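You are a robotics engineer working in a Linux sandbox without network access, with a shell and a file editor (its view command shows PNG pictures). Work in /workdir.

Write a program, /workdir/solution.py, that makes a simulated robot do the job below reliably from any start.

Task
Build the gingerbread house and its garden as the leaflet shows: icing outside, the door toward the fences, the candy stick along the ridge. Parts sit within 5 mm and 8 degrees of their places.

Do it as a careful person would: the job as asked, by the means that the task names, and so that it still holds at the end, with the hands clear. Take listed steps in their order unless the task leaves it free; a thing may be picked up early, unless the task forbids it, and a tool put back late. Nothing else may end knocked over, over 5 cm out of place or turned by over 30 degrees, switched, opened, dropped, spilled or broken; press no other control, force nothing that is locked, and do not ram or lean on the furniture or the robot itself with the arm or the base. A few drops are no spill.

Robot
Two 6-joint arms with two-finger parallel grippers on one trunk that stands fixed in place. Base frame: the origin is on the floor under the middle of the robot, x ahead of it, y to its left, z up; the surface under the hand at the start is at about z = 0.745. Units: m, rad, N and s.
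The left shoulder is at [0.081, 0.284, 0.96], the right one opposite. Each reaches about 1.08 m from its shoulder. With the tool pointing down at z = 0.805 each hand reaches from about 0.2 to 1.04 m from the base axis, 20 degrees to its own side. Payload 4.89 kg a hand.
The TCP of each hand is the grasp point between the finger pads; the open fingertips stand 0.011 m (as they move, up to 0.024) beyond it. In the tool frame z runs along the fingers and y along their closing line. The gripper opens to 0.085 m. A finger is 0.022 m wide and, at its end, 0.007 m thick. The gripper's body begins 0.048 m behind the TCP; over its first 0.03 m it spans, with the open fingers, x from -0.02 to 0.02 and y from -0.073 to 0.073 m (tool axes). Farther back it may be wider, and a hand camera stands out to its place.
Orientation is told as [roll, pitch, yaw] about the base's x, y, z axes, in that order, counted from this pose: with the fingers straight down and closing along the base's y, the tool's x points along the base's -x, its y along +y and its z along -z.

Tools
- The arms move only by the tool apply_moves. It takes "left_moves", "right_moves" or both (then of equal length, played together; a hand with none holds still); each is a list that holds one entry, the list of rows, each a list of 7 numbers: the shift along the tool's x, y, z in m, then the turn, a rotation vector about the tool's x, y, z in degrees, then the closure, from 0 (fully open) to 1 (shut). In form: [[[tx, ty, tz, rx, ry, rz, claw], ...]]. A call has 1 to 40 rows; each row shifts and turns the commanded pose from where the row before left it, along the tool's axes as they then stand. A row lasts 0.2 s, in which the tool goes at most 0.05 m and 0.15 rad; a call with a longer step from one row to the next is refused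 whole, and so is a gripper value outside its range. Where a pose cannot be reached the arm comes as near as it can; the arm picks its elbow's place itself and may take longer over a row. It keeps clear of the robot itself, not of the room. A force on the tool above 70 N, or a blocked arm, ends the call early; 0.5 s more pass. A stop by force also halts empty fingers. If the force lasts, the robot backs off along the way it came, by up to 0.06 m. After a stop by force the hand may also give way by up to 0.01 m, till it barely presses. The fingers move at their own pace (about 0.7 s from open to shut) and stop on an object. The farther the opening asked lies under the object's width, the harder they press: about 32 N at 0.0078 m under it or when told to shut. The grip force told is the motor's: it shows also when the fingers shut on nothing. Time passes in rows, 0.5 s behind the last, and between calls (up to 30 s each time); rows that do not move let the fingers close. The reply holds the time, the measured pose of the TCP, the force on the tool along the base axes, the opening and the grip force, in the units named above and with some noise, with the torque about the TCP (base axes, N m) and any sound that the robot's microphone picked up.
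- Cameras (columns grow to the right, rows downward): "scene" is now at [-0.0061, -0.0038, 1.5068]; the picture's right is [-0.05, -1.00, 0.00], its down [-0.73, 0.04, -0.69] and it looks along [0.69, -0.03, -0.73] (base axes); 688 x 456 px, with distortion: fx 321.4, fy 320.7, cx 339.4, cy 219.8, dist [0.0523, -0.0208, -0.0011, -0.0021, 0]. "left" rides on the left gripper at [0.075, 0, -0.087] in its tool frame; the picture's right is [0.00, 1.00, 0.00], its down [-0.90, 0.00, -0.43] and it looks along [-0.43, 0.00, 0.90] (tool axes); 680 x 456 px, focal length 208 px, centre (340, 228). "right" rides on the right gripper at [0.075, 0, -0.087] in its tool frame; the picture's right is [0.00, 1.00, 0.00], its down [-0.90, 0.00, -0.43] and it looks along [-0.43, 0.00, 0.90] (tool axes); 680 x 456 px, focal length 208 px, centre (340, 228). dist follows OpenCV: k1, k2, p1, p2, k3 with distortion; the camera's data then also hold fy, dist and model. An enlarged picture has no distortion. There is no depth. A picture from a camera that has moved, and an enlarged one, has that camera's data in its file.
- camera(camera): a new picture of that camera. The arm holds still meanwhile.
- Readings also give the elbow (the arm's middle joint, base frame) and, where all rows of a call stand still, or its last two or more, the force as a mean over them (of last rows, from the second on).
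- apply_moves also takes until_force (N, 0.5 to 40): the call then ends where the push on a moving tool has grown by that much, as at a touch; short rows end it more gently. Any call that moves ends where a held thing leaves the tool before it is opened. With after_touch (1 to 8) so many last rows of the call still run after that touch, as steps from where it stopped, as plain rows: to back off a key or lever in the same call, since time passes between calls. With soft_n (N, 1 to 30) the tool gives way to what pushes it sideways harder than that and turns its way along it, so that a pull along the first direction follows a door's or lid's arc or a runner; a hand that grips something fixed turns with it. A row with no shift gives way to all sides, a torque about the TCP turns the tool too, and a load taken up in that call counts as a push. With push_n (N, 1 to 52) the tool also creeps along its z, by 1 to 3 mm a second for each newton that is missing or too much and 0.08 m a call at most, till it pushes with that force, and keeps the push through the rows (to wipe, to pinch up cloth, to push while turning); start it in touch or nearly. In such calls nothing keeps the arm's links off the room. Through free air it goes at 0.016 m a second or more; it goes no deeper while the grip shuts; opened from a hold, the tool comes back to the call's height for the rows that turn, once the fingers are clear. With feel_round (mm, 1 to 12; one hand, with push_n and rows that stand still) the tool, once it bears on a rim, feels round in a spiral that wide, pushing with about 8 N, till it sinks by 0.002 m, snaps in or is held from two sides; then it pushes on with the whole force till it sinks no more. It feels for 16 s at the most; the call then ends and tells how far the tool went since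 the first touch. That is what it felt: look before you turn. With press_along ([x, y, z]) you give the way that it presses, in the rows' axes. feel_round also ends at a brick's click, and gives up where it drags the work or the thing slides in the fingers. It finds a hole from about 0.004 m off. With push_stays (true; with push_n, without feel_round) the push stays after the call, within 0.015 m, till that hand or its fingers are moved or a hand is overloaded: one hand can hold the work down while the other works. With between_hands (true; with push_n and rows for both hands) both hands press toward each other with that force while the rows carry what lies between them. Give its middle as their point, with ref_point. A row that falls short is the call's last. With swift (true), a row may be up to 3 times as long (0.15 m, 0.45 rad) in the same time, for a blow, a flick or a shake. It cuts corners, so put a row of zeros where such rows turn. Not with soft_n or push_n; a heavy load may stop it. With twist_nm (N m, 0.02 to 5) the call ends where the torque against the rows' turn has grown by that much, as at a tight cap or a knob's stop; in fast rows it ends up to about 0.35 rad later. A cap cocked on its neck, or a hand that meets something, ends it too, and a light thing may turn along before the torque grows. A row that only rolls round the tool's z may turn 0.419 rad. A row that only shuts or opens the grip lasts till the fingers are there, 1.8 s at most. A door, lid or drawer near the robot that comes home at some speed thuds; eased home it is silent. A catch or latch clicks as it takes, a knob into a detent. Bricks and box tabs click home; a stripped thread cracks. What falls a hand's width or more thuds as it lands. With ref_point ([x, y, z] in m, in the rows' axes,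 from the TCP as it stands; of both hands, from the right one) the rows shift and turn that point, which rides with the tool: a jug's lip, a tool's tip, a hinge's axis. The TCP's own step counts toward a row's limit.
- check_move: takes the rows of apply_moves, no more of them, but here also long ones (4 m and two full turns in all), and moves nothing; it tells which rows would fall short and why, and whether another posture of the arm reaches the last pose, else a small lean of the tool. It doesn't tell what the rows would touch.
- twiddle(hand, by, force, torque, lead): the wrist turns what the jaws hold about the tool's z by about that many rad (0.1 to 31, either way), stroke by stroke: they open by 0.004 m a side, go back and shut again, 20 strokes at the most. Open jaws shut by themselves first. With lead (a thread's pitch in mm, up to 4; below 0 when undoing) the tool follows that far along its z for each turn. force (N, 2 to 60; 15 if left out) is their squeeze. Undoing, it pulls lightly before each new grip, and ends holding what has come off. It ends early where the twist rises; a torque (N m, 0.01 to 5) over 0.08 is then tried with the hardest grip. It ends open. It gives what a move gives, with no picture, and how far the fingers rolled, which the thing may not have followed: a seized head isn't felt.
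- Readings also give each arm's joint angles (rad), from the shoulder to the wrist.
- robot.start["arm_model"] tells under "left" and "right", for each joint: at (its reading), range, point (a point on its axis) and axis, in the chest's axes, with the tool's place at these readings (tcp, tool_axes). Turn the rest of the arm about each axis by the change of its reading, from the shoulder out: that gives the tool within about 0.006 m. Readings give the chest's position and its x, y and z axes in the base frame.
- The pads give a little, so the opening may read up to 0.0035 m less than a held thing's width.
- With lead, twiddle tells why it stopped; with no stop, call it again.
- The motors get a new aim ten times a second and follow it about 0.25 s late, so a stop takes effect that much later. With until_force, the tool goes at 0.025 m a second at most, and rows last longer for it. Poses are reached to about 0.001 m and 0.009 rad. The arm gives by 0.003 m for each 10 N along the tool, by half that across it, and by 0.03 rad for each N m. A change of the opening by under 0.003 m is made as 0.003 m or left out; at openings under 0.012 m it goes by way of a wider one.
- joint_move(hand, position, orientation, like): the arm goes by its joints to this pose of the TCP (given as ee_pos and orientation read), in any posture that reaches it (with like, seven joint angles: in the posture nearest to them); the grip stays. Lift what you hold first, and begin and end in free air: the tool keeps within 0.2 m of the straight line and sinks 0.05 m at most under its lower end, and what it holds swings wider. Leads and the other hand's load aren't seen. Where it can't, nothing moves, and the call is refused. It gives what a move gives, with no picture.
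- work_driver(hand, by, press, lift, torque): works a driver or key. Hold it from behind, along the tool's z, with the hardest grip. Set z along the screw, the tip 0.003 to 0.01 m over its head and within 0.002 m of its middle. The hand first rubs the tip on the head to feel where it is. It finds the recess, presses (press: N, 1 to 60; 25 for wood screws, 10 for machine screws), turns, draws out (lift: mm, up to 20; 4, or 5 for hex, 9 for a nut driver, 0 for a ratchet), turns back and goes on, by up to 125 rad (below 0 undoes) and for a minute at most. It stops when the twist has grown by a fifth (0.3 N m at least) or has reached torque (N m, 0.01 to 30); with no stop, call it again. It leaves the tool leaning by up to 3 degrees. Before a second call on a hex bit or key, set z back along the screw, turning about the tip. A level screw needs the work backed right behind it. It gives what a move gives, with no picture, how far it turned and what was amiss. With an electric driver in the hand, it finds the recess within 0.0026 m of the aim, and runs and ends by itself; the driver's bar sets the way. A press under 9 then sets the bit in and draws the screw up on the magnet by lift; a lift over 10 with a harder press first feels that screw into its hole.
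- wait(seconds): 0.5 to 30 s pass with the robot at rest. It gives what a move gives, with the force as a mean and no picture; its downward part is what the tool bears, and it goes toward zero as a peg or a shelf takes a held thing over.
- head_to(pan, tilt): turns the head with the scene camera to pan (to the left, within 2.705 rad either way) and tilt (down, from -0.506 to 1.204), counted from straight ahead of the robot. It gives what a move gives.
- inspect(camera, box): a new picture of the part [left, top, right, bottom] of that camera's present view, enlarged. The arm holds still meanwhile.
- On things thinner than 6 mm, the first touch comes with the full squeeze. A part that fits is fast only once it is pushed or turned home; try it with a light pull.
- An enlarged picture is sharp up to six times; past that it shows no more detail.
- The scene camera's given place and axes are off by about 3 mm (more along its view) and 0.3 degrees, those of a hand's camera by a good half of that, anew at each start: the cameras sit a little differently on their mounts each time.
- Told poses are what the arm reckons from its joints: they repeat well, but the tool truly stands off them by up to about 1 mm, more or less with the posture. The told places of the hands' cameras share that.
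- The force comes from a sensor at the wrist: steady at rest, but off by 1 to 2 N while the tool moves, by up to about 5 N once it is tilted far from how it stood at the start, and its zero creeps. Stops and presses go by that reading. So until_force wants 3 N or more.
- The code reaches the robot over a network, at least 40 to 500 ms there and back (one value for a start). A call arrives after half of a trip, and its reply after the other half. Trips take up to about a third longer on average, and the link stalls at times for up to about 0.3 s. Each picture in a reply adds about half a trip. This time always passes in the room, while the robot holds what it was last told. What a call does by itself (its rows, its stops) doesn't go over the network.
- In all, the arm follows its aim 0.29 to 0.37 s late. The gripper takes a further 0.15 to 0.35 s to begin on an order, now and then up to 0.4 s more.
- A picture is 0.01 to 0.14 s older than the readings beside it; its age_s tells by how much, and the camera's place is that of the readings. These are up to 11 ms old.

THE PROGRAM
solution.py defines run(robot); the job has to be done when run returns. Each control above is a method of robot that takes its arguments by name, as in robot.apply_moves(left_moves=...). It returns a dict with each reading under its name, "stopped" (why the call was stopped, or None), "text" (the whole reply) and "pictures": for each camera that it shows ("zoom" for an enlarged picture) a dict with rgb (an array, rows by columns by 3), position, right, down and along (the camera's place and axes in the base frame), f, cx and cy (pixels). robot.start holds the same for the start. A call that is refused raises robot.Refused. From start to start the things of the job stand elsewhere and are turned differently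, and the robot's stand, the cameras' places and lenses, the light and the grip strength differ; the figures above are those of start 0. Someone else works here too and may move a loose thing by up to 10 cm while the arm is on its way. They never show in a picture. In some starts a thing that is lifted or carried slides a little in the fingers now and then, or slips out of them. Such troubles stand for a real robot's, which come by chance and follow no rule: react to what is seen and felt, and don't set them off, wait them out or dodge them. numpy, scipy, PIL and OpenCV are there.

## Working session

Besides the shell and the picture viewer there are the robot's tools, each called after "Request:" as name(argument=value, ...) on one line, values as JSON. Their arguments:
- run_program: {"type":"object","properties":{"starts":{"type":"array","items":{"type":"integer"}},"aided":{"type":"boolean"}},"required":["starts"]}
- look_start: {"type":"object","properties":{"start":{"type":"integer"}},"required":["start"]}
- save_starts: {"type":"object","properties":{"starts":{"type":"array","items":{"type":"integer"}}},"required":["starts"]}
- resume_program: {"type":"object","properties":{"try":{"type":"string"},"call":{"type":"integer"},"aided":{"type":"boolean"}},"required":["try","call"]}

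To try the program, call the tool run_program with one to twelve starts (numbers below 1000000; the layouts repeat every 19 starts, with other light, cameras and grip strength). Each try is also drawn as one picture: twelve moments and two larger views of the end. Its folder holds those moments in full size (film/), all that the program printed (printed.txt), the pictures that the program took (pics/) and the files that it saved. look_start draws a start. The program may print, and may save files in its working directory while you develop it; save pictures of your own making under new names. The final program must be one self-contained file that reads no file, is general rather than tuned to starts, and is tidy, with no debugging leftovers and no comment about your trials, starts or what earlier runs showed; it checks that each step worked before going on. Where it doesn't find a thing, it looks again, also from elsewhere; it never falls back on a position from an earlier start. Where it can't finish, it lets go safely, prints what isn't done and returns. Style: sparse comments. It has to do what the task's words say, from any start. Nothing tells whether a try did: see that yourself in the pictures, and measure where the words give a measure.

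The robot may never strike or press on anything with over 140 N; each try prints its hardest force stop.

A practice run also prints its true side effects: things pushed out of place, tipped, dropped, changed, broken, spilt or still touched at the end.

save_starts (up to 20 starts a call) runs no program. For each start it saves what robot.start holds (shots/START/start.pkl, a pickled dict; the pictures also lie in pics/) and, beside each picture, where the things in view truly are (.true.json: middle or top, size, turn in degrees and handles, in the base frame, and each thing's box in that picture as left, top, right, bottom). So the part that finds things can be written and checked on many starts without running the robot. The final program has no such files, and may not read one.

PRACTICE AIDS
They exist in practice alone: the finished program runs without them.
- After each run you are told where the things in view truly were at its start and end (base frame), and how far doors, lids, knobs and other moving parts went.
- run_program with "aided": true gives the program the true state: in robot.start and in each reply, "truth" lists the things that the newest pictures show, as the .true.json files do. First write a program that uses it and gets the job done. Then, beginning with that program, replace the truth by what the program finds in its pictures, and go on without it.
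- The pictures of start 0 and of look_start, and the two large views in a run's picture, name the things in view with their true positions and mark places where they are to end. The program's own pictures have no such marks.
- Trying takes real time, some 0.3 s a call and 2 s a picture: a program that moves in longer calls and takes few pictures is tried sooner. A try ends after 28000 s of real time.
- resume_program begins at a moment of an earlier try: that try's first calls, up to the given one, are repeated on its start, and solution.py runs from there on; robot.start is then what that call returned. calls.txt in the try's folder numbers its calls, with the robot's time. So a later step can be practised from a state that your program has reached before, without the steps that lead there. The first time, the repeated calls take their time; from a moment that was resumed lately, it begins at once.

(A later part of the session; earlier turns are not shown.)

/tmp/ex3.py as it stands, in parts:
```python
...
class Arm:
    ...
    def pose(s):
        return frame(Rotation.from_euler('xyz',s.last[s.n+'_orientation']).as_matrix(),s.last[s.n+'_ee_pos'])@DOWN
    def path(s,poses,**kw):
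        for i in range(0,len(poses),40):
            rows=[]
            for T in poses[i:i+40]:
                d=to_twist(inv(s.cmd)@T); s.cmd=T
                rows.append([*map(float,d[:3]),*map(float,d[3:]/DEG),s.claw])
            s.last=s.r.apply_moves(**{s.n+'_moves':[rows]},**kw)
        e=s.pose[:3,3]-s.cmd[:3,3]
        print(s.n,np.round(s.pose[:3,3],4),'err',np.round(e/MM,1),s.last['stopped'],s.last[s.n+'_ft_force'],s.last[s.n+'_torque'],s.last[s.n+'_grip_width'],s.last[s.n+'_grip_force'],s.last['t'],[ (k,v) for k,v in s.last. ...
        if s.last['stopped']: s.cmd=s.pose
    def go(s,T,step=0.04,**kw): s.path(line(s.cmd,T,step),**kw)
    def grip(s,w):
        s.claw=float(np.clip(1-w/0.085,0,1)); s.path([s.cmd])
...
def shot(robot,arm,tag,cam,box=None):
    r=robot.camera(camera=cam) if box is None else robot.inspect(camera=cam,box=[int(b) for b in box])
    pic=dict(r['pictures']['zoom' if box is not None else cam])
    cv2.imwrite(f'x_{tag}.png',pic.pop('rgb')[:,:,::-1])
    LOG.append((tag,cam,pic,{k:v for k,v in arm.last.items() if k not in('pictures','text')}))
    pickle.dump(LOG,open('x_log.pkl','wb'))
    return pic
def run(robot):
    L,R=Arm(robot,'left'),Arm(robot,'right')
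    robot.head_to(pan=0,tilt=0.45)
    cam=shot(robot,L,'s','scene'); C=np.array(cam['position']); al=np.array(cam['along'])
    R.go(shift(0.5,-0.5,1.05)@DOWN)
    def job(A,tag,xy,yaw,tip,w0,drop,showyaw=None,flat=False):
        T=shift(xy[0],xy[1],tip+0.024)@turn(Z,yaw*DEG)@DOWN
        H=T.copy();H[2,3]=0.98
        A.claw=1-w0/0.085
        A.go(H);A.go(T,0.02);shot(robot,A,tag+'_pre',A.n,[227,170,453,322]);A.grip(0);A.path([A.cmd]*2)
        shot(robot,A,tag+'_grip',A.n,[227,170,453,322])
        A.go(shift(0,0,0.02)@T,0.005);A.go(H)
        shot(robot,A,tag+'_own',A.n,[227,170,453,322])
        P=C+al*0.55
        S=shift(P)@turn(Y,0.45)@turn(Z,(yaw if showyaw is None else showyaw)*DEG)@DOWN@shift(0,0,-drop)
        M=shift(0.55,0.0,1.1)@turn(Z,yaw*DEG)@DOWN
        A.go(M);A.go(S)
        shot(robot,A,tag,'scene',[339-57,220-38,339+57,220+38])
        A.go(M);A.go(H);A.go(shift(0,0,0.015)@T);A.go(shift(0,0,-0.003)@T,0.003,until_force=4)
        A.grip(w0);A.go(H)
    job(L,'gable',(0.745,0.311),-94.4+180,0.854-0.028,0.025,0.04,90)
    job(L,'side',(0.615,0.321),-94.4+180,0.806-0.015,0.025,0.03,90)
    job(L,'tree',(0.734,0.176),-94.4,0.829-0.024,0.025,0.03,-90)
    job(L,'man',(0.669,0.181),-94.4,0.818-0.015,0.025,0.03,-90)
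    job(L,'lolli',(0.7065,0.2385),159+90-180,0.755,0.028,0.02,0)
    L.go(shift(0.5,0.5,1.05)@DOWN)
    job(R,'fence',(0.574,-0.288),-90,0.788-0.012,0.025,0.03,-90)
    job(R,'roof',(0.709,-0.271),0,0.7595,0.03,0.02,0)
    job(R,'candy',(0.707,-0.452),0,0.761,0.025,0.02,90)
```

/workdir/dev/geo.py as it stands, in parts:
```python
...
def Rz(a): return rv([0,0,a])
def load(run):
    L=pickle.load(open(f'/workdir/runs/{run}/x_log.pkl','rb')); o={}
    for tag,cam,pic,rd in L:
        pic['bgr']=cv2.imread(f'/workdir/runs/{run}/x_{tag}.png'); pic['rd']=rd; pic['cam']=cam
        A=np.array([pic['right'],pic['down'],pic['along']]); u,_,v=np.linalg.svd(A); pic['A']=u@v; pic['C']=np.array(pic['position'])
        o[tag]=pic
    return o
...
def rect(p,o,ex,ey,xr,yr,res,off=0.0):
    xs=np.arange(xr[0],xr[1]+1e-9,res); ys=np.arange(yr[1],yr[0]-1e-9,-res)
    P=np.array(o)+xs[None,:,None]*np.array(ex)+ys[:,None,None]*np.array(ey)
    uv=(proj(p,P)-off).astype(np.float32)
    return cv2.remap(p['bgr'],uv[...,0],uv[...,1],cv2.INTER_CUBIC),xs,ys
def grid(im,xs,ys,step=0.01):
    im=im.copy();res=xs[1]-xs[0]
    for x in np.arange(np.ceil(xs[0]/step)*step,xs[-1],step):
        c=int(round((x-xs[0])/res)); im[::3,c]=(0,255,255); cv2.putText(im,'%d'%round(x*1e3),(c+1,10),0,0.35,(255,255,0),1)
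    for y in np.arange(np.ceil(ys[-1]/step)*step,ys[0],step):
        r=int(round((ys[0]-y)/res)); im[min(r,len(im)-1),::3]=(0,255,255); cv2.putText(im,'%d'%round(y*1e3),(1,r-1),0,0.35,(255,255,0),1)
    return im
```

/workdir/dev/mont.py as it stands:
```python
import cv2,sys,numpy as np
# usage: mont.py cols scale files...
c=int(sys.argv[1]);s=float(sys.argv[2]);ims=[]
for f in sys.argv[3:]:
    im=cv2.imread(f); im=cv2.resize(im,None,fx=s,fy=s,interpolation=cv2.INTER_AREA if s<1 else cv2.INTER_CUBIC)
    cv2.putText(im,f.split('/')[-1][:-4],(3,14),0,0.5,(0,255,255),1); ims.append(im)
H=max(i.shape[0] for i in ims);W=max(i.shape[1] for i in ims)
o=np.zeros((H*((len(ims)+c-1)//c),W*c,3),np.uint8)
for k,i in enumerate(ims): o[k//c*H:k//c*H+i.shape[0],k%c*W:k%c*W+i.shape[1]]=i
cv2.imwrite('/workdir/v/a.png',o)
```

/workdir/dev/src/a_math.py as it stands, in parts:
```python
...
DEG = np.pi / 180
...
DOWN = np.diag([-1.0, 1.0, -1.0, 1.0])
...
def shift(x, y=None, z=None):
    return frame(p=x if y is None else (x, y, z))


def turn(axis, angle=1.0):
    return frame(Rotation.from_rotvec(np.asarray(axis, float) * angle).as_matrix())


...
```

View /workdir/v/a.png

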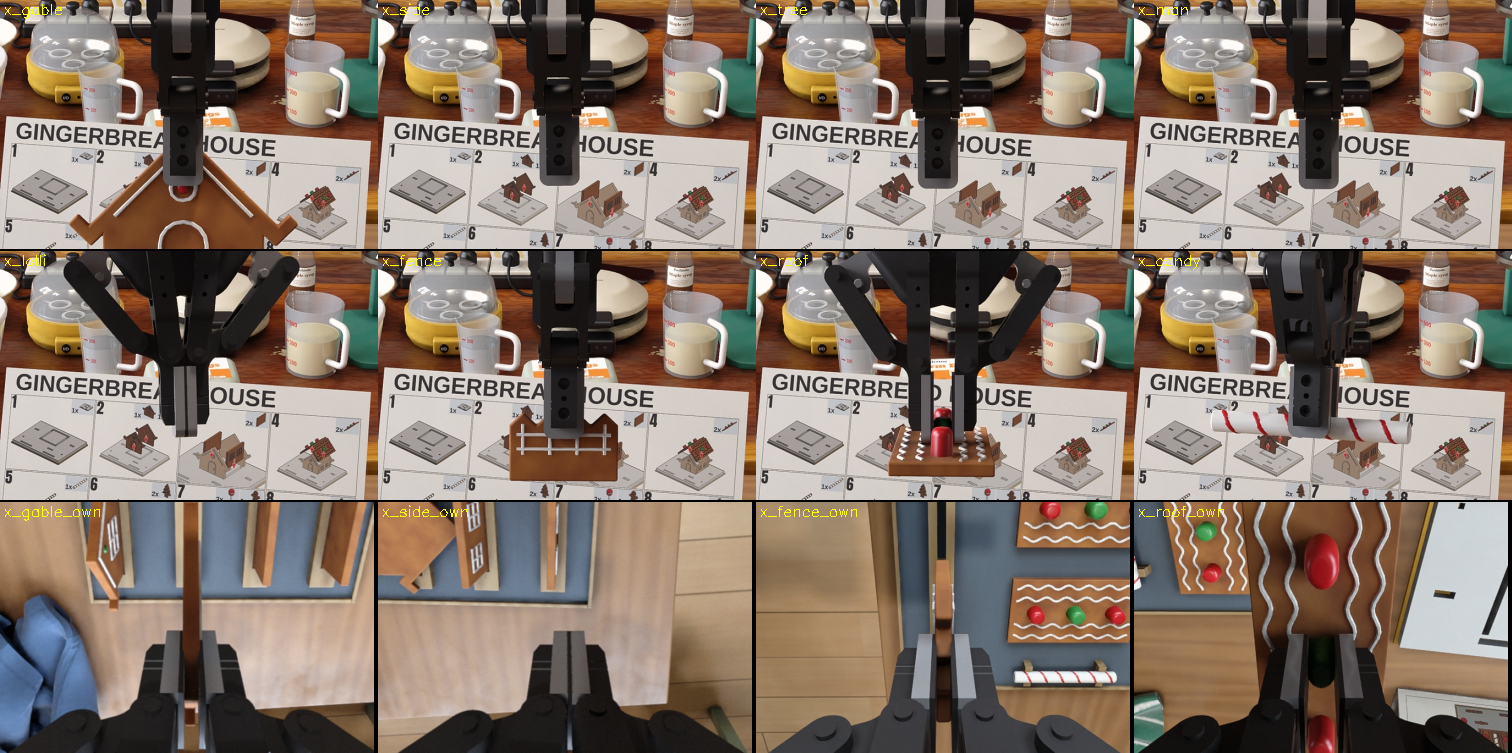

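```bash
cd /workdir/dev; python3 - <<'E'
s=open('ex3.py').read()
s=s.replace("if s.last['stopped']: s.cmd=s.pose","""if s.last['stopped']:
            s.cmd=s.cmd.copy(); s.cmd[2,3]=s.pose[2,3]
        if any('out of reach' in k for k in s.last): raise SystemExit""")
s=s.replace("s.last['t'],[ (k,v) for k,v in s.last.items() if not k.startswith(('left_','right_','chest','head')) and k not in('t','text','stopped','pictures','truth')])","s.last['t'],[ (k,v) for k,v in s.last.items() if not k.startswith(('left_','right_','left j','right j','chest','head')) and k not in('t','text','stopped','pictures','truth')],file=open('log.txt','a'))")
s=s.replace("tilt=0.45","tilt=0.65").replace("P=C+al*0.55","P=C+al*0.57").replace("turn(Y,0.45)","turn(Y,0.40)")
s=s.replace("A.go(shift(0,0,0.015)@T);A.go(shift(0,0,-0.003)@T,0.003,until_force=4)","A.go(shift(0,0,0.02)@T);A.go(shift(0,0,-0.003)@T,0.003,until_force=4)")
s=s.replace("[339-57,220-38,339+57,220+38]","[339-62,220-41,339+62,220+41]")
s=s.replace("M=shift(0.55,0.0,1.1)","M=shift(0.52,0.0,1.05)")
s=s.replace("(0.7065,0.2385),159+90-180,0.755","(0.7065,0.2385),159+90-180,0.757")
s=s.replace("    job(L,'lolli'","    #job(L,'lolli'")
s=s.replace("    L.go(shift(0.5,0.5,1.05)@DOWN)","""    for k,(x,y,a) in enumerate([(0.58,0.155,0),(0.58,0.155,90)]):
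        L.go(shift(x,y,0.88)@turn(Z,a*DEG)@DOWN@shift(-0.045,0,0));shot(robot,L,f'lolli{k}','left',[340-70,170-47,340+70,170+47])
    L.go(shift(0.5,0.3,1.0)@DOWN)
    L.go(shift(0.5,0.5,1.05)@DOWN)""")
open('ex3.py','w').write(s)
E
cat src/a_math.py ex3.py > ../solution.py
```

```text
(no output)
```

Request:
run_program(starts=[0])

```text
start 0: the program ran to its end; ended at 266 s after 135 calls; force stops 0; side effects: gb roof0 broken; picture: runs/007_start0/film.png
truly, at the start (base frame, m): slotted house base middle [0.751, -0.052, 0.753], turned -98.0 degrees; door gable middle [0.745, 0.311, 0.802], turned -94.0 degrees; window gable middle [0.81, 0.306, 0.802], turned -94.0 degrees; gingerbread side middle [0.68, 0.316, 0.778], turned -94.0 degrees; gingerbread side middle [0.615, 0.321, 0.778], turned -94.0 degrees; gingerbread tree middle [0.799, 0.171, 0.79], turned -94.0 degrees; gingerbread tree middle [0.734, 0.176, 0.79], turned -94.0 degrees; red lollipop middle [0.702, 0.221, 0.762], turned 159.0 degrees; red lollipop middle [0.58, 0.143, 0.762], turned -174.0 degrees; gingerbread man middle [0.669, 0.181, 0.784], turned -94.0 degrees; gingerbread fence middle [0.574, -0.288, 0.769], turned -90.0 degrees; gingerbread fence middle [0.573, -0.393, 0.769], turned -90.0 degrees; gingerbread roof middle [0.709, -0.271, 0.761], turned -90.0 degrees; gingerbread roof middle [0.708, -0.376, 0.761], turned -90.0 degrees; candy stick middle [0.707, -0.452, 0.765], turned -90.0 degrees; roof board middle [0.663, -0.349, 0.755], turned -90.0 degrees
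truly, at the end (base frame, m): slotted house base middle [0.751, -0.052, 0.753], turned -98.0 degrees; door gable middle [0.745, 0.311, 0.802], turned -95.0 degrees; window gable middle [0.81, 0.306, 0.802], turned -94.0 degrees; gingerbread side middle [0.68, 0.316, 0.778], turned -94.0 degrees; gingerbread side middle [0.615, 0.321, 0.778], turned -94.0 degrees; gingerbread tree middle [0.799, 0.171, 0.79], turned -94.0 degrees; gingerbread tree middle [0.734, 0.176, 0.79], turned -94.0 degrees; red lollipop middle [0.702, 0.221, 0.762], turned 159.0 degrees; red lollipop middle [0.58, 0.143, 0.762], turned -174.0 degrees; gingerbread man middle [0.669, 0.181, 0.784], turned -94.0 degrees; gingerbread fence middle [0.574, -0.288, 0.769], turned -90.0 degrees; gingerbread fence middle [0.573, -0.393, 0.769], turned -90.0 degrees; gingerbread roof middle [0.709, -0.271, 0.761], turned -91.0 degrees; gingerbread roof middle [0.708, -0.376, 0.761], turned -90.0 degrees; candy stick middle [0.707, -0.452, 0.765], turned -90.0 degrees; roof board middle [0.663, -0.349, 0.755], turned -90.0 degrees
```

```bash
cd /workdir/runs/007_start0; grep -A1 stopped log.txt | sed -E 's/: the force on.*tool got//; s/ +/ /g' | grep -v '^--'| cut -c1-200; python3 ../../dev/mont.py 3 0.6 x_gable.png x_side.png x_tree.png x_man.png x_lolli0.png x_fence.png 
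```

```text
left [0.745 0.3112 0.8499] err [0. 0.2 2.9] stopped in row 8 (left hand)")]
left [0.745 0.3112 0.8499] err [0. 0.2 0. ] None [0.3, 0.2, 0.2] [-0.02, 0.05, 0.0] 0.0248 0.1 37.9 []
left [0.6151 0.3215 0.8245] err [ 0.1 0.5 12.5] stopped in row 6 (left hand)")]
left [0.615 0.3215 0.8246] err [0. 0.5 0.1] None [-0.2, -0.3, 0.1] [0.06, -0.01, 0.01] 0.0248 0.1 70.7 []
left [0.7337 0.1754 0.8349] err [-0.3 -0.6 8.9] stopped in row 7 (left hand)")]
left [0.7337 0.1754 0.8349] err [-0.3 -0.6 0. ] None [-0.4, 0.0, 0.5] [0.01, -0.06, 0.01] 0.0248 0.1 107.4 []
left [0.6689 0.1805 0.827 ] err [-0.1 -0.5 3. ] stopped in row 8 (left hand)")]
left [0.6688 0.1805 0.827 ] err [-0.2 -0.5 0. ] None [-0.1, 0.2, 0.2] [-0.02, -0.01, 0.02] 0.0248 0.0 139.6 []
right [ 0.5742 -0.288 0.8032] err [0.2 0. 6.2] stopped in row 8 (right hand)")]
right [ 0.5742 -0.2881 0.8032] err [ 0.2 -0.1 0. ] None [0.4, -0.5, 0.8] [0.06, 0.06, 0.01] 0.0248 0.1 188.8 []
right [ 0.7091 -0.2706 0.7832] err [0.1 0.4 2.7] stopped in row 8 (right hand)")]
right [ 0.7091 -0.2707 0.7832] err [0.1 0.3 0. ] None [0.4, -0.6, 0.5] [0.08, 0.05, 0.03] 0.03 0.0 224.5 []
right [ 0.7076 -0.4516 0.7838] err [0.6 0.4 1.8] stopped in row 8 (right hand)")]
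right [ 0.7076 -0.4516 0.7839] err [0.6 0.4 0.1] None [0.5, -0.4, 0.7] [0.05, 0.08, 0.0] 0.0256 0.0 264.1 []
```

View /workdir/v/a.png

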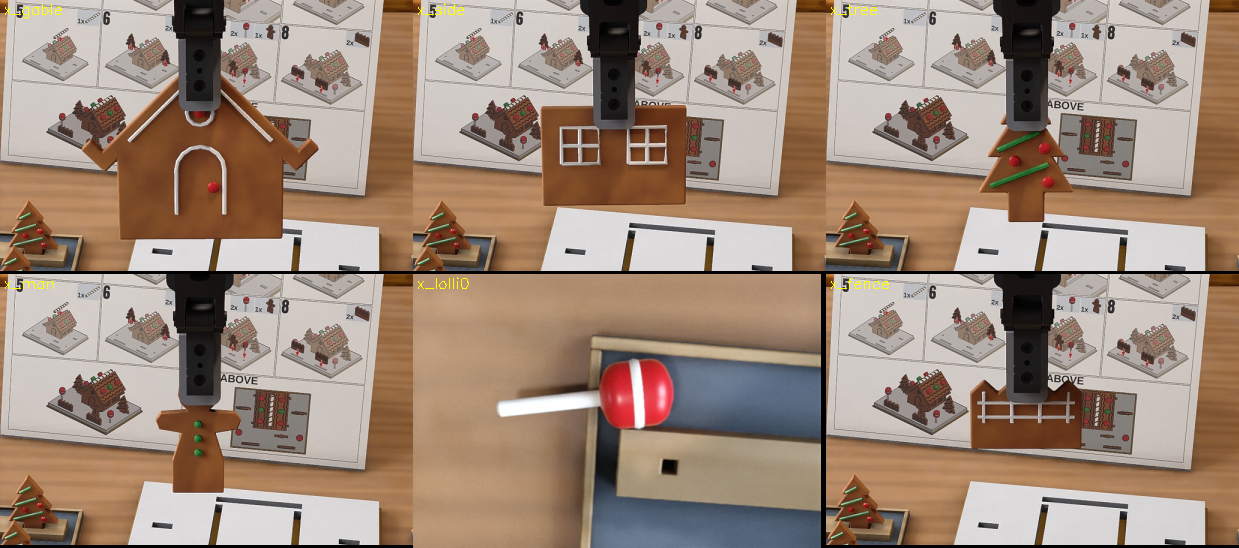

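```bash
cd /workdir; cat > /tmp/a.py <<'E'
import sys; sys.path.insert(0,'/workdir/dev')
from geo import *
P=load('007_start0'); R0=np.diag([-1.,1,-1]); ims=[]
for t,h,w in [('gable','left',0.07),('side','left',0.045),('tree','left',0.03),('man','left',0.028),('fence','right',0.036)]:
    rd=P[t]['rd']; p=np.array(rd[h+'_ee_pos']); R=Rot.from_euler('xyz',rd[h+'_orientation']).as_matrix()@R0
    ex=R[:,0]*np.sign(-R[1,0]); n=R[:,1]*np.sign(-R[0,1])
    im,xs,ys=rect(P[t],p+n*0.0035+ex*0.004,ex,-R[:,2],(-w,w),(-0.105,-0.005),0.0001,0.5)
    hsv=cv2.cvtColor(cv2.GaussianBlur(im,(0,0),1),cv2.COLOR_BGR2HSV)
    ims.append(cv2.resize(grid(im,xs,ys,0.01),None,fx=1,fy=1))
    np.save(f'/tmp/{t}.npy',im)
cv2.imwrite('v/a.png',ims[0][250:]); cv2.imwrite('v/b.png',np.hstack(ims[2:])[:800])
E
python3 /tmp/a.py
```

```text
(no output)
```

View /workdir/v/a.png

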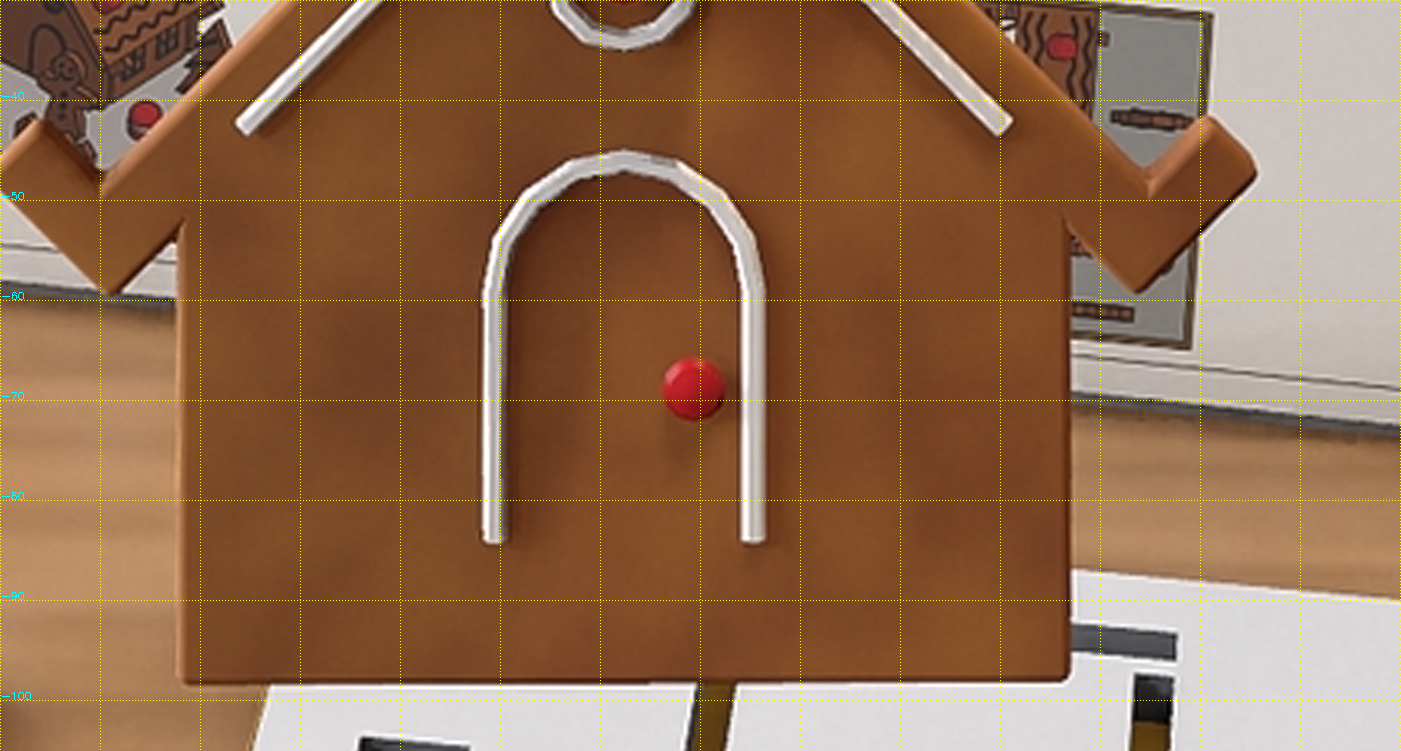

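View /workdir/v/b.png

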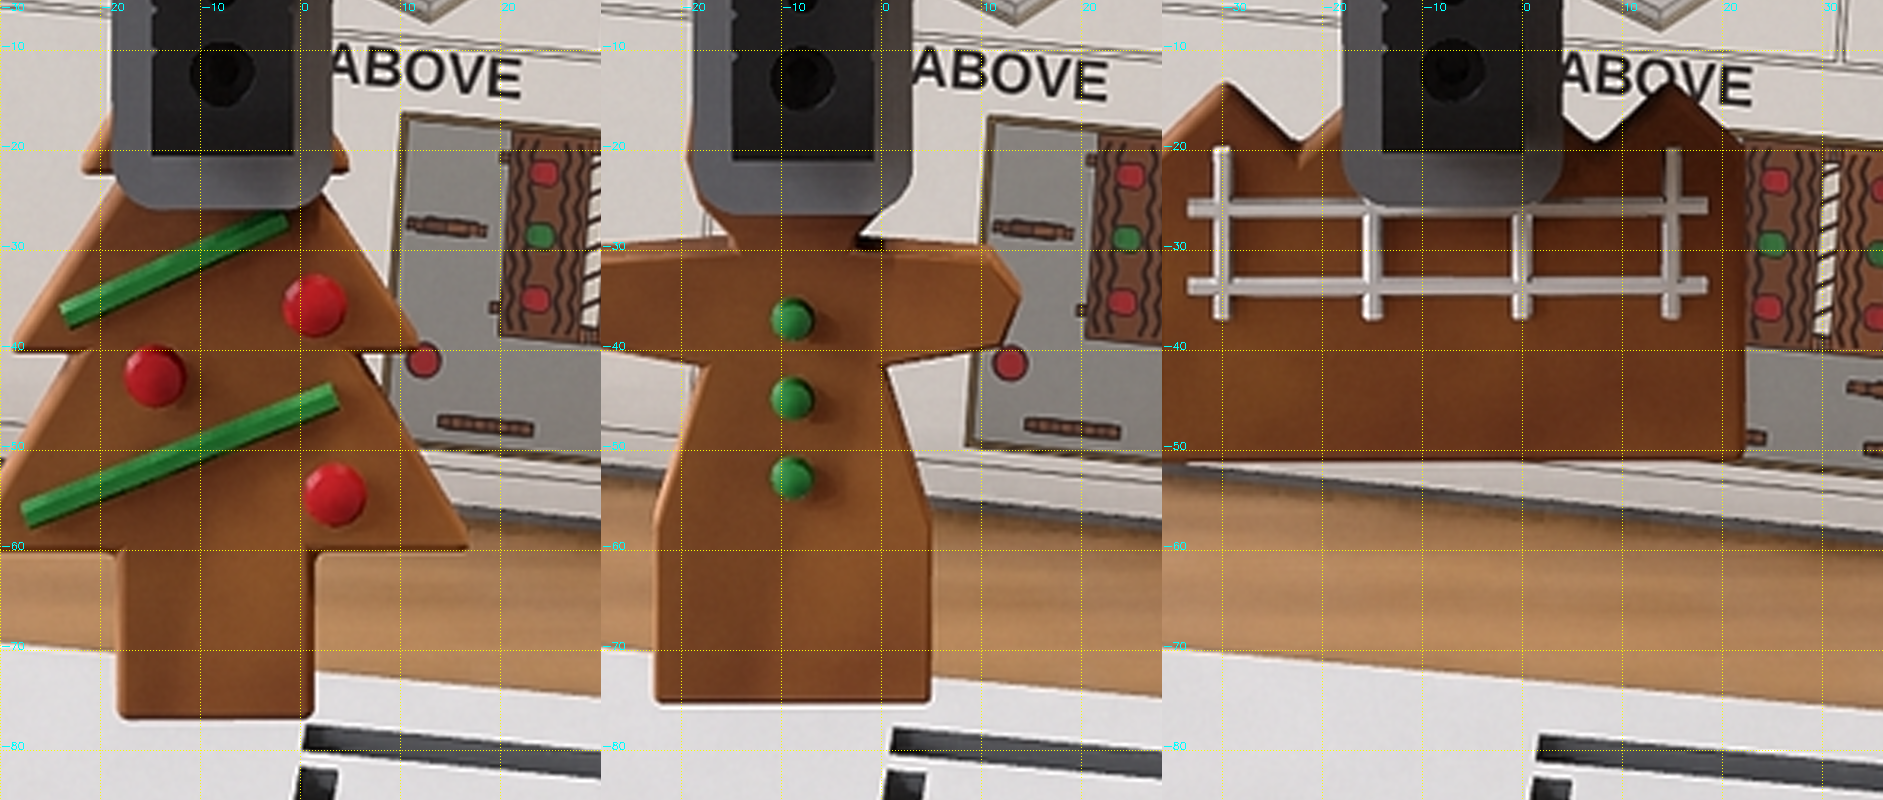

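```bash
cd /workdir/dev; sed -n '1,/^def run/p' ex3.py | head -n -1 > exbase.py; cat src/a_math.py exbase.py > ../solution.py; cat >> ../solution.py <<'E'
def run(robot):
    L,R=Arm(robot,'left'),Arm(robot,'right')
    def note(s): print(s,file=open('log.txt','a'))
    def at(A,xy,yaw,tip,w0):
        T=shift(xy[0],xy[1],tip+0.024)@turn(Z,yaw*DEG)@DOWN
        H=T.copy();H[2,3]=0.93
        A.claw=1-w0/0.085
        A.go(H);A.go(T,0.02);return T,H
    for xy,ws in (((0.709,-0.271),[0.016,0.015,0.014,0.013]),((0.708,-0.376),[0.011,0.009])):
        T,H=at(R,xy,0,0.7595,0.03)
        for w in ws:
            note(f'GRIP roof {w}');R.grip(w);R.path([R.cmd]*3);R.grip(0.025)
        R.go(H)
    R.go(shift(0.5,-0.5,1.0)@DOWN)
    T,H=at(L,(0.799,0.171),-94.4,0.805,0.025)
    for w in (0.007,0.006,0.005,0.004,0.002,0.0):
        note(f'GRIP tree {w}');L.grip(w);L.path([L.cmd]*3);L.grip(0.02)
    for w in (0.009,0.010,0.012):
        L.grip(0.004);note(f'OPEN {w}');L.grip(w)
    L.grip(0.02);L.go(H)
    for xy,tip,F in (((0.745,0.311),0.826,10),((0.81,0.306),0.826,18),((0.68,0.316),0.791,26),((0.615,0.321),0.791,34)):
        T,H=at(L,xy,-94.4,tip,0.025);L.grip(0.004);L.path([L.cmd]*2)
        note(f'PRESS {F}')
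        L.go(shift(0,0,-0.02)@T,0.001,until_force=F);L.grip(0.025);L.go(H)
E
```

```text
(no output)
```

Request:
run_program(starts=[0])

```text
start 0: the program ran to its end; ended at 160 s after 81 calls; force stops 0; side effects: none; picture: runs/008_start0/film.png
truly, at the start (base frame, m): slotted house base middle [0.751, -0.052, 0.753], turned -98.0 degrees; door gable middle [0.745, 0.311, 0.802], turned -94.0 degrees; window gable middle [0.81, 0.306, 0.802], turned -94.0 degrees; gingerbread side middle [0.68, 0.316, 0.778], turned -94.0 degrees; gingerbread side middle [0.615, 0.321, 0.778], turned -94.0 degrees; gingerbread tree middle [0.799, 0.171, 0.79], turned -94.0 degrees; gingerbread tree middle [0.734, 0.176, 0.79], turned -94.0 degrees; red lollipop middle [0.702, 0.221, 0.762], turned 159.0 degrees; red lollipop middle [0.58, 0.143, 0.762], turned -174.0 degrees; gingerbread man middle [0.669, 0.181, 0.784], turned -94.0 degrees; gingerbread fence middle [0.574, -0.288, 0.769], turned -90.0 degrees; gingerbread fence middle [0.573, -0.393, 0.769], turned -90.0 degrees; gingerbread roof middle [0.709, -0.271, 0.761], turned -90.0 degrees; gingerbread roof middle [0.708, -0.376, 0.761], turned -90.0 degrees; candy stick middle [0.707, -0.452, 0.765], turned -90.0 degrees; roof board middle [0.663, -0.349, 0.755], turned -90.0 degrees
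truly, at the end (base frame, m): slotted house base middle [0.751, -0.052, 0.753], turned -98.0 degrees; door gable middle [0.745, 0.311, 0.802], turned -94.0 degrees; window gable middle [0.81, 0.305, 0.802], turned -94.0 degrees; gingerbread side middle [0.681, 0.316, 0.778], turned -94.0 degrees; gingerbread side middle [0.616, 0.321, 0.778], turned -94.0 degrees; gingerbread tree middle [0.799, 0.171, 0.79], turned -94.0 degrees; gingerbread tree middle [0.734, 0.176, 0.79], turned -95.0 degrees; red lollipop middle [0.702, 0.221, 0.762], turned 159.0 degrees; red lollipop middle [0.58, 0.143, 0.762], turned -174.0 degrees; gingerbread man middle [0.67, 0.181, 0.784], turned -95.0 degrees; gingerbread fence middle [0.574, -0.288, 0.769], turned -90.0 degrees; gingerbread fence middle [0.573, -0.393, 0.769], turned -90.0 degrees; gingerbread roof middle [0.709, -0.271, 0.761], turned -90.0 degrees; gingerbread roof middle [0.708, -0.376, 0.761], turned -90.0 degrees; candy stick middle [0.707, -0.452, 0.765], turned -90.0 degrees; gable board middle [0.706, 0.264, 0.753], turned -94.0 degrees
```

```bash
cd /workdir/runs/008_start0; sed -E 's/: the force on.*tool got//; s/ +/ /g' log.txt | awk '/^GRIP/{printf "%s: ",$0; getline; a=$(NF-3)" "$(NF-2); getline; print a, "|", $(NF-3),$(NF-2)} /^OPEN|^PRESS/{printf "%s: ",$0; getline; print}' | cut -c1-200
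```

```text
GRIP roof 0.016: 0.0164 0.1 | 0.0164 0.0
GRIP roof 0.015: 0.0156 0.6 | 0.0156 0.5
GRIP roof 0.014: 0.0152 4.5 | 0.0152 4.2
GRIP roof 0.013: 0.0152 5.6 | 0.0152 5.4
GRIP roof 0.011: 0.0148 11.1 | 0.0148 10.3
GRIP roof 0.009: 0.0148 17.7 | 0.0148 17.6
GRIP tree 0.007: 0.0068 1.6 | 0.0068 1.0
GRIP tree 0.006: 0.0068 3.3 | 0.0068 2.8
GRIP tree 0.005: 0.006 25.9 | 0.006 25.8
GRIP tree 0.004: 0.006 5.6 | 0.006 6.4
GRIP tree 0.002: 0.0056 30.2 | 0.0056 29.8
GRIP tree 0.0: 0.0056 30.1 | 0.0056 30.2
OPEN 0.009: left [0.7994 0.1713 0.8293] err [0.4 0.3 0.3] None [-0.3, 0.2, -0.3] [-0.02, -0.04, 0.01] 0.01 0.2 88.9 []
OPEN 0.01: left [0.7994 0.1713 0.8293] err [0.4 0.3 0.3] None [-0.2, 0.0, -0.3] [0.01, -0.02, 0.0] 0.01 0.1 92.2 []
OPEN 0.012: left [0.7994 0.1713 0.8293] err [0.4 0.3 0.3] None [-0.3, 0.2, 0.0] [-0.02, -0.03, 0.01] 0.012 0.0 95.4 []
PRESS 10: left [0.7456 0.3109 0.8498] err [ 0.6 -0.1 19.8] stopped in row 8 (left hand)")]
PRESS 18: left [0.8111 0.3056 0.8502] err [ 1.1 -0.4 20.2] stopped in row 12 (left hand)")]
PRESS 26: left [0.681 0.3164 0.7982] err [1. 0.4 3.2] None [-0.2, -0.6, 9.9] [0.1, 0.05, 0.01] 0.0064 7.3 139.7 []
PRESS 34: left [0.6168 0.3211 0.8102] err [ 1.8 0.1 15.2] stopped in row 19 (left hand)")]
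```

```bash
cd /workdir/dev; sed -E 's/: the force on.*tool got//; s/ +/ /g' ../runs/008_start0/log.txt | grep -B1 -A2 PRESS | cut -c1-150;  cat src/a_math.py exbase.py > ../solution.py; cat >> ../solution.py <<'E'
def run(robot):
    L,R=Arm(robot,'left'),Arm(robot,'right')
    def note(s): print(s,file=open('log2.txt','a'))
    def at(A,xy,yaw,tip,w0):
        T=shift(xy[0],xy[1],tip+0.024)@turn(Z,yaw*DEG)@DOWN
        H=T.copy();H[2,3]=0.93
        A.claw=1-w0/0.085
        A.go(H);A.go(T,0.02);return T,H
    def rd(A): return f"{A.last[A.n+'_grip_width']} {A.last[A.n+'_grip_force']}"
    tr=robot.start['truth']
    g=lambda n:[t for t in tr if t['name']==n]
    for t,ws in zip(g('gingerbread roof'),([0.010,0.009,0.008],[0.007,0.006])):
        T,H=at(R,t['centre'],t['yaw']+90,0.7595,0.03)
        for w in ws:
            R.grip(w);R.path([R.cmd]*3);note(f'roof {w} {rd(R)}');R.grip(0.025)
        R.go(H)
    R.go(shift(0.5,-0.5,1.0)@DOWN)
    t=g('door gable')[0]
    T,H=at(L,t['centre'],t['yaw'],0.826,0.025)
    for w0 in (0.02,0.012):
      o=[]
      for w in (0.0055,0.005,0.0045,0.004,0.0035,0.003,0.0025,0.002,0.001):
        L.grip(w0);L.grip(w);L.path([L.cmd]*2);o.append(f'{w}: {rd(L)}')
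      note(f'from {w0} '+' | '.join(o))
    o=[]
    for w in (0.0055,0.005,0.0045,0.004,0.0035,0.003,0.0025,0.002,0.001,0):
        L.grip(0.02);rows=[[0,0,0,0,0,0,1-x/0.085] for x in list(np.linspace(0.02,w,8))+[w]*3]
        L.last=robot.apply_moves(left_moves=[rows]);o.append(f'{w}: {rd(L)}')
    note(f'ramp '+' | '.join(o))
    L.grip(0.02);L.go(H)
E
```

```text
left [0.7456 0.3112 0.8506] err [0.6 0.2 0.6] None [-0.2, -0.3, 0.2] [0.05, -0.02, 0.0] 0.0068 6.9 106.5 []
PRESS 10
left [0.7456 0.3109 0.8498] err [ 0.6 -0.1 19.8] stopped in row 8 (left hand)")]
left [0.7457 0.3109 0.8498] err [ 0.7 -0.1 0. ] None [0.0, -0.1, 0.2] [0.02, 0.02, 0.01] 0.0252 0.2 110.7 []
--
left [0.8105 0.3056 0.8503] err [ 0.5 -0.4 0.3] None [-0.2, 0.2, -0.3] [-0.03, -0.01, 0.02] 0.006 27.7 120.1 []
PRESS 18
left [0.8111 0.3056 0.8502] err [ 1.1 -0.4 20.2] stopped in row 12 (left hand)")]
left [0.81 0.3058 0.849 ] err [ 0. -0.2 -1.2] None [-0.9, 0.3, -0.3] [-0.04, -0.13, 0.01] 0.0248 0.0 125.2 []
--
left [0.6801 0.3163 0.814 ] err [ 0.1 0.3 -1. ] None [-0.1, -0.2, 0.5] [0.05, -0.01, 0.03] 0.0068 7.3 134.3 []
PRESS 26
left [0.681 0.3164 0.7982] err [1. 0.4 3.2] None [-0.2, -0.6, 9.9] [0.1, 0.05, 0.01] 0.0064 7.3 139.7 []
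left [0.681 0.3165 0.798 ] err [1. 0.5 3. ] None [0.2, -0.5, -0.3] [0.08, 0.02, 0.01] 0.0248 0.0 142.0 []
--
left [0.6154 0.3213 0.8128] err [ 0.4 0.3 -2.2] None [0.0, 0.7, -0.1] [-0.09, 0.01, 0.03] 0.0068 7.3 151.3 []
PRESS 34
left [0.6168 0.3211 0.8102] err [ 1.8 0.1 15.2] stopped in row 19 (left hand)")]
left [0.6152 0.3211 0.8089] err [ 0.2 0.1 -1.3] None [-0.2, 0.0, 0.0] [0.03, -0.03, 0.01] 0.0248 0.0 157.9 []
```

Request:
run_program(starts=[1,21], aided=true)

```text
start 1: the program ran to its end; ended at 166 s after 100 calls; force stops 0; side effects: none; picture: runs/009_start1/film.png
truly, at the start (base frame, m): slotted house base middle [0.701, -0.058, 0.753], turned -93.0 degrees; door gable middle [0.685, 0.295, 0.802], turned -90.0 degrees; window gable middle [0.75, 0.295, 0.802], turned -90.0 degrees; gingerbread side middle [0.62, 0.295, 0.778], turned -90.0 degrees; gingerbread side middle [0.555, 0.295, 0.778], turned -90.0 degrees; gingerbread tree middle [0.75, 0.16, 0.79], turned -90.0 degrees; gingerbread tree middle [0.685, 0.16, 0.79], turned -90.0 degrees; red lollipop middle [0.53, -0.013, 0.756], turned 61.0 degrees; red lollipop middle [0.629, 0.106, 0.756], turned -83.0 degrees; gingerbread man middle [0.62, 0.16, 0.784], turned -90.0 degrees; gingerbread fence middle [0.524, -0.29, 0.769], turned -90.0 degrees; gingerbread fence middle [0.524, -0.395, 0.769], turned -90.0 degrees; gingerbread roof middle [0.659, -0.272, 0.761], turned -90.0 degrees; gingerbread roof middle [0.659, -0.377, 0.761], turned -90.0 degrees; candy stick middle [0.659, -0.453, 0.765], turned -90.0 degrees; gable board middle [0.65, 0.245, 0.753], turned -90.0 degrees
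truly, at the end (base frame, m): slotted house base middle [0.701, -0.058, 0.753], turned -93.0 degrees; door gable middle [0.685, 0.295, 0.802], turned -90.0 degrees; window gable middle [0.75, 0.295, 0.802], turned -90.0 degrees; gingerbread side middle [0.62, 0.295, 0.778], turned -90.0 degrees; gingerbread side middle [0.555, 0.295, 0.778], turned -90.0 degrees; gingerbread tree middle [0.75, 0.16, 0.79], turned -90.0 degrees; gingerbread tree middle [0.685, 0.16, 0.79], turned -90.0 degrees; red lollipop middle [0.53, -0.013, 0.756], turned 61.0 degrees; red lollipop middle [0.629, 0.106, 0.756], turned -84.0 degrees; gingerbread man middle [0.62, 0.16, 0.784], turned -90.0 degrees; gingerbread fence middle [0.524, -0.29, 0.769], turned -90.0 degrees; gingerbread fence middle [0.524, -0.395, 0.769], turned -90.0 degrees; gingerbread roof middle [0.659, -0.272, 0.761], turned -90.0 degrees; gingerbread roof middle [0.659, -0.378, 0.761], turned -90.0 degrees; candy stick middle [0.659, -0.453, 0.765], turned -90.0 degrees; gable board middle [0.65, 0.245, 0.753], turned -90.0 degrees

start 21: the program ran to its end; ended at 196 s after 100 calls; force stops 0; side effects: gb roof1 broken; picture: runs/009_start21/film.png
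truly, at the start (base frame, m): slotted house base middle [0.733, -0.051, 0.753], turned -90.0 degrees; door gable middle [0.685, 0.295, 0.802], turned -90.0 degrees; window gable middle [0.75, 0.295, 0.802], turned -90.0 degrees; gingerbread side middle [0.62, 0.295, 0.778], turned -90.0 degrees; gingerbread side middle [0.555, 0.295, 0.778], turned -90.0 degrees; gingerbread tree middle [0.75, 0.16, 0.79], turned -90.0 degrees; gingerbread tree middle [0.685, 0.16, 0.79], turned -90.0 degrees; red lollipop middle [0.555, 0.205, 0.78], turned -90.0 degrees; red lollipop middle [0.706, 0.086, 0.756], turned -59.0 degrees; gingerbread man middle [0.62, 0.16, 0.784], turned -90.0 degrees; gingerbread fence middle [0.6, -0.286, 0.769], turned -97.0 degrees; gingerbread fence middle [0.587, -0.39, 0.769], turned -97.0 degrees; gingerbread roof middle [0.736, -0.285, 0.761], turned -97.0 degrees; gingerbread roof middle [0.723, -0.389, 0.761], turned -97.0 degrees; candy stick middle [0.714, -0.464, 0.765], turned -97.0 degrees; gable board middle [0.65, 0.245, 0.753], turned -90.0 degrees
truly, at the end (base frame, m): slotted house base middle [0.733, -0.051, 0.753], turned -90.0 degrees; door gable middle [0.685, 0.295, 0.802], turned -90.0 degrees; window gable middle [0.75, 0.295, 0.802], turned -90.0 degrees; gingerbread side middle [0.62, 0.295, 0.778], turned -90.0 degrees; gingerbread side middle [0.555, 0.295, 0.778], turned -90.0 degrees; gingerbread tree middle [0.75, 0.16, 0.79], turned -90.0 degrees; gingerbread tree middle [0.685, 0.16, 0.79], turned -90.0 degrees; red lollipop middle [0.555, 0.205, 0.78], turned -90.0 degrees; red lollipop middle [0.706, 0.086, 0.756], turned -59.0 degrees; gingerbread man middle [0.62, 0.16, 0.784], turned -90.0 degrees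; gingerbread fence middle [0.6, -0.286, 0.769], turned -97.0 degrees; gingerbread fence middle [0.587, -0.39, 0.769], turned -97.0 degrees; gingerbread roof middle [0.736, -0.285, 0.761], turned -97.0 degrees; gingerbread roof middle [0.723, -0.389, 0.761], turned -97.0 degrees; candy stick middle [0.714, -0.464, 0.765], turned -97.0 degrees; gable board middle [0.65, 0.245, 0.753], turned -90.0 degrees
```

```bash
cd /workdir/runs/; cat 009*/log2.txt 010*/log2.txt
```

```text
roof 0.01 0.0148 11.8
roof 0.009 0.0148 11.8
roof 0.008 0.0148 15.1
roof 0.007 0.0148 12.9
roof 0.006 0.0148 17.2
from 0.02 0.0055: 0.0064 16.7 | 0.005: 0.0068 4.5 | 0.0045: 0.0064 17.3 | 0.004: 0.0064 17.5 | 0.0035: 0.0064 18.4 | 0.003: 0.0068 8.8 | 0.0025: 0.0064 19.2 | 0.002: 0.0064 19.7 | 0.001: 0.0064 20.0
from 0.012 0.0055: 0.0064 16.7 | 0.005: 0.0068 4.8 | 0.0045: 0.0064 17.5 | 0.004: 0.0064 18.3 | 0.0035: 0.0064 17.9 | 0.003: 0.0068 9.1 | 0.0025: 0.0064 19.7 | 0.002: 0.0064 19.5 | 0.001: 0.0064 20.2
ramp 0.0055: 0.0064 16.7 | 0.005: 0.0068 5.0 | 0.0045: 0.0064 16.3 | 0.004: 0.0064 18.8 | 0.0035: 0.0064 16.8 | 0.003: 0.0064 17.0 | 0.0025: 0.0064 16.9 | 0.002: 0.0064 17.3 | 0.001: 0.0064 17.2 | 0: 0.0064 16.7
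roof 0.01 0.0144 18.7
roof 0.009 0.0144 22.7
roof 0.008 0.0141 24.1
roof 0.007 0.0128 22.1
roof 0.006 0.0125 23.1
from 0.02 0.0055: 0.0067 4.8 | 0.005: 0.0067 4.9 | 0.0045: 0.0051 33.1 | 0.004: 0.0056 6.5 | 0.0035: 0.0048 36.7 | 0.003: 0.0051 13.9 | 0.0025: 0.0048 37.1 | 0.002: 0.0048 36.4 | 0.001: 0.0048 37.0
from 0.012 0.0055: 0.0061 0.1 | 0.005: 0.0051 6.6 | 0.0045: 0.0051 7.0 | 0.004: 0.0051 6.3 | 0.0035: 0.0048 37.1 | 0.003: 0.0051 13.6 | 0.0025: 0.0048 36.9 | 0.002: 0.0048 37.1 | 0.001: 0.0048 37.1
ramp 0.0055: 0.0061 0.1 | 0.005: 0.0051 4.8 | 0.0045: 0.0061 0.0 | 0.004: 0.0051 8.2 | 0.0035: 0.0048 37.3 | 0.003: 0.0048 36.8 | 0.0025: 0.0048 37.0 | 0.002: 0.0048 36.5 | 0.001: 0.0048 36.7 | 0: 0.0051 14.0cat: '010*/log2.txt': No such file or directory
```

```bash
cd /workdir; cat > /tmp/a.py <<'E'
import sys; sys.path.insert(0,'/workdir/dev')
from geo import *
P=load('003_start0'); Q=load('007_start0'); ims=[]
Rb=Rz(-94.4*D)
im,xs,ys=rect(P['rackT0'],[0.706,0.264,0.761],Rb[:,0],Rb[:,1],(-0.14,0.14),(-0.145,0.145),0.0004,0.5)
ims.append(grid(im,xs,ys,0.02))
Rb=Rz(-90.3*D); acc=None
for t in ['roofT2','roofT1','roofT0']:
    im,xs,ys=rect(P[t],[0.663,-0.349,0.758],Rb[:,0],Rb[:,1],(-0.14,0.14),(-0.145,0.145),0.0004,0.5)
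    if acc is None: acc=im
    else:
        m=im.sum(2)>0
        if t=='roofT0': m&=(xs<-0.025)[None]
        acc[m]=im[m]
ims.append(grid(acc,xs,ys,0.02))
cv2.imwrite('v/a.png',np.hstack(ims))
a=[]
for t in ['lolli0','lolli1']:
  p=Q[t]; print(p['C'],p['f'])
  im,xs,ys=rect(p,[0.58,0.143,0.762],Rz(-84.5*D)[:,0],Rz(-84.5*D)[:,1],(-0.035,0.035),(-0.016,0.016),0.0001,0.5); a.append(grid(im,xs,ys,0.005))
cv2.imwrite('v/b.png',np.hstack(a))
E
python3 /tmp/a.py
```

```text
[0.5491 0.154  0.9679] 1009.0
[0.5783 0.1246 0.9677] 1009.0
```

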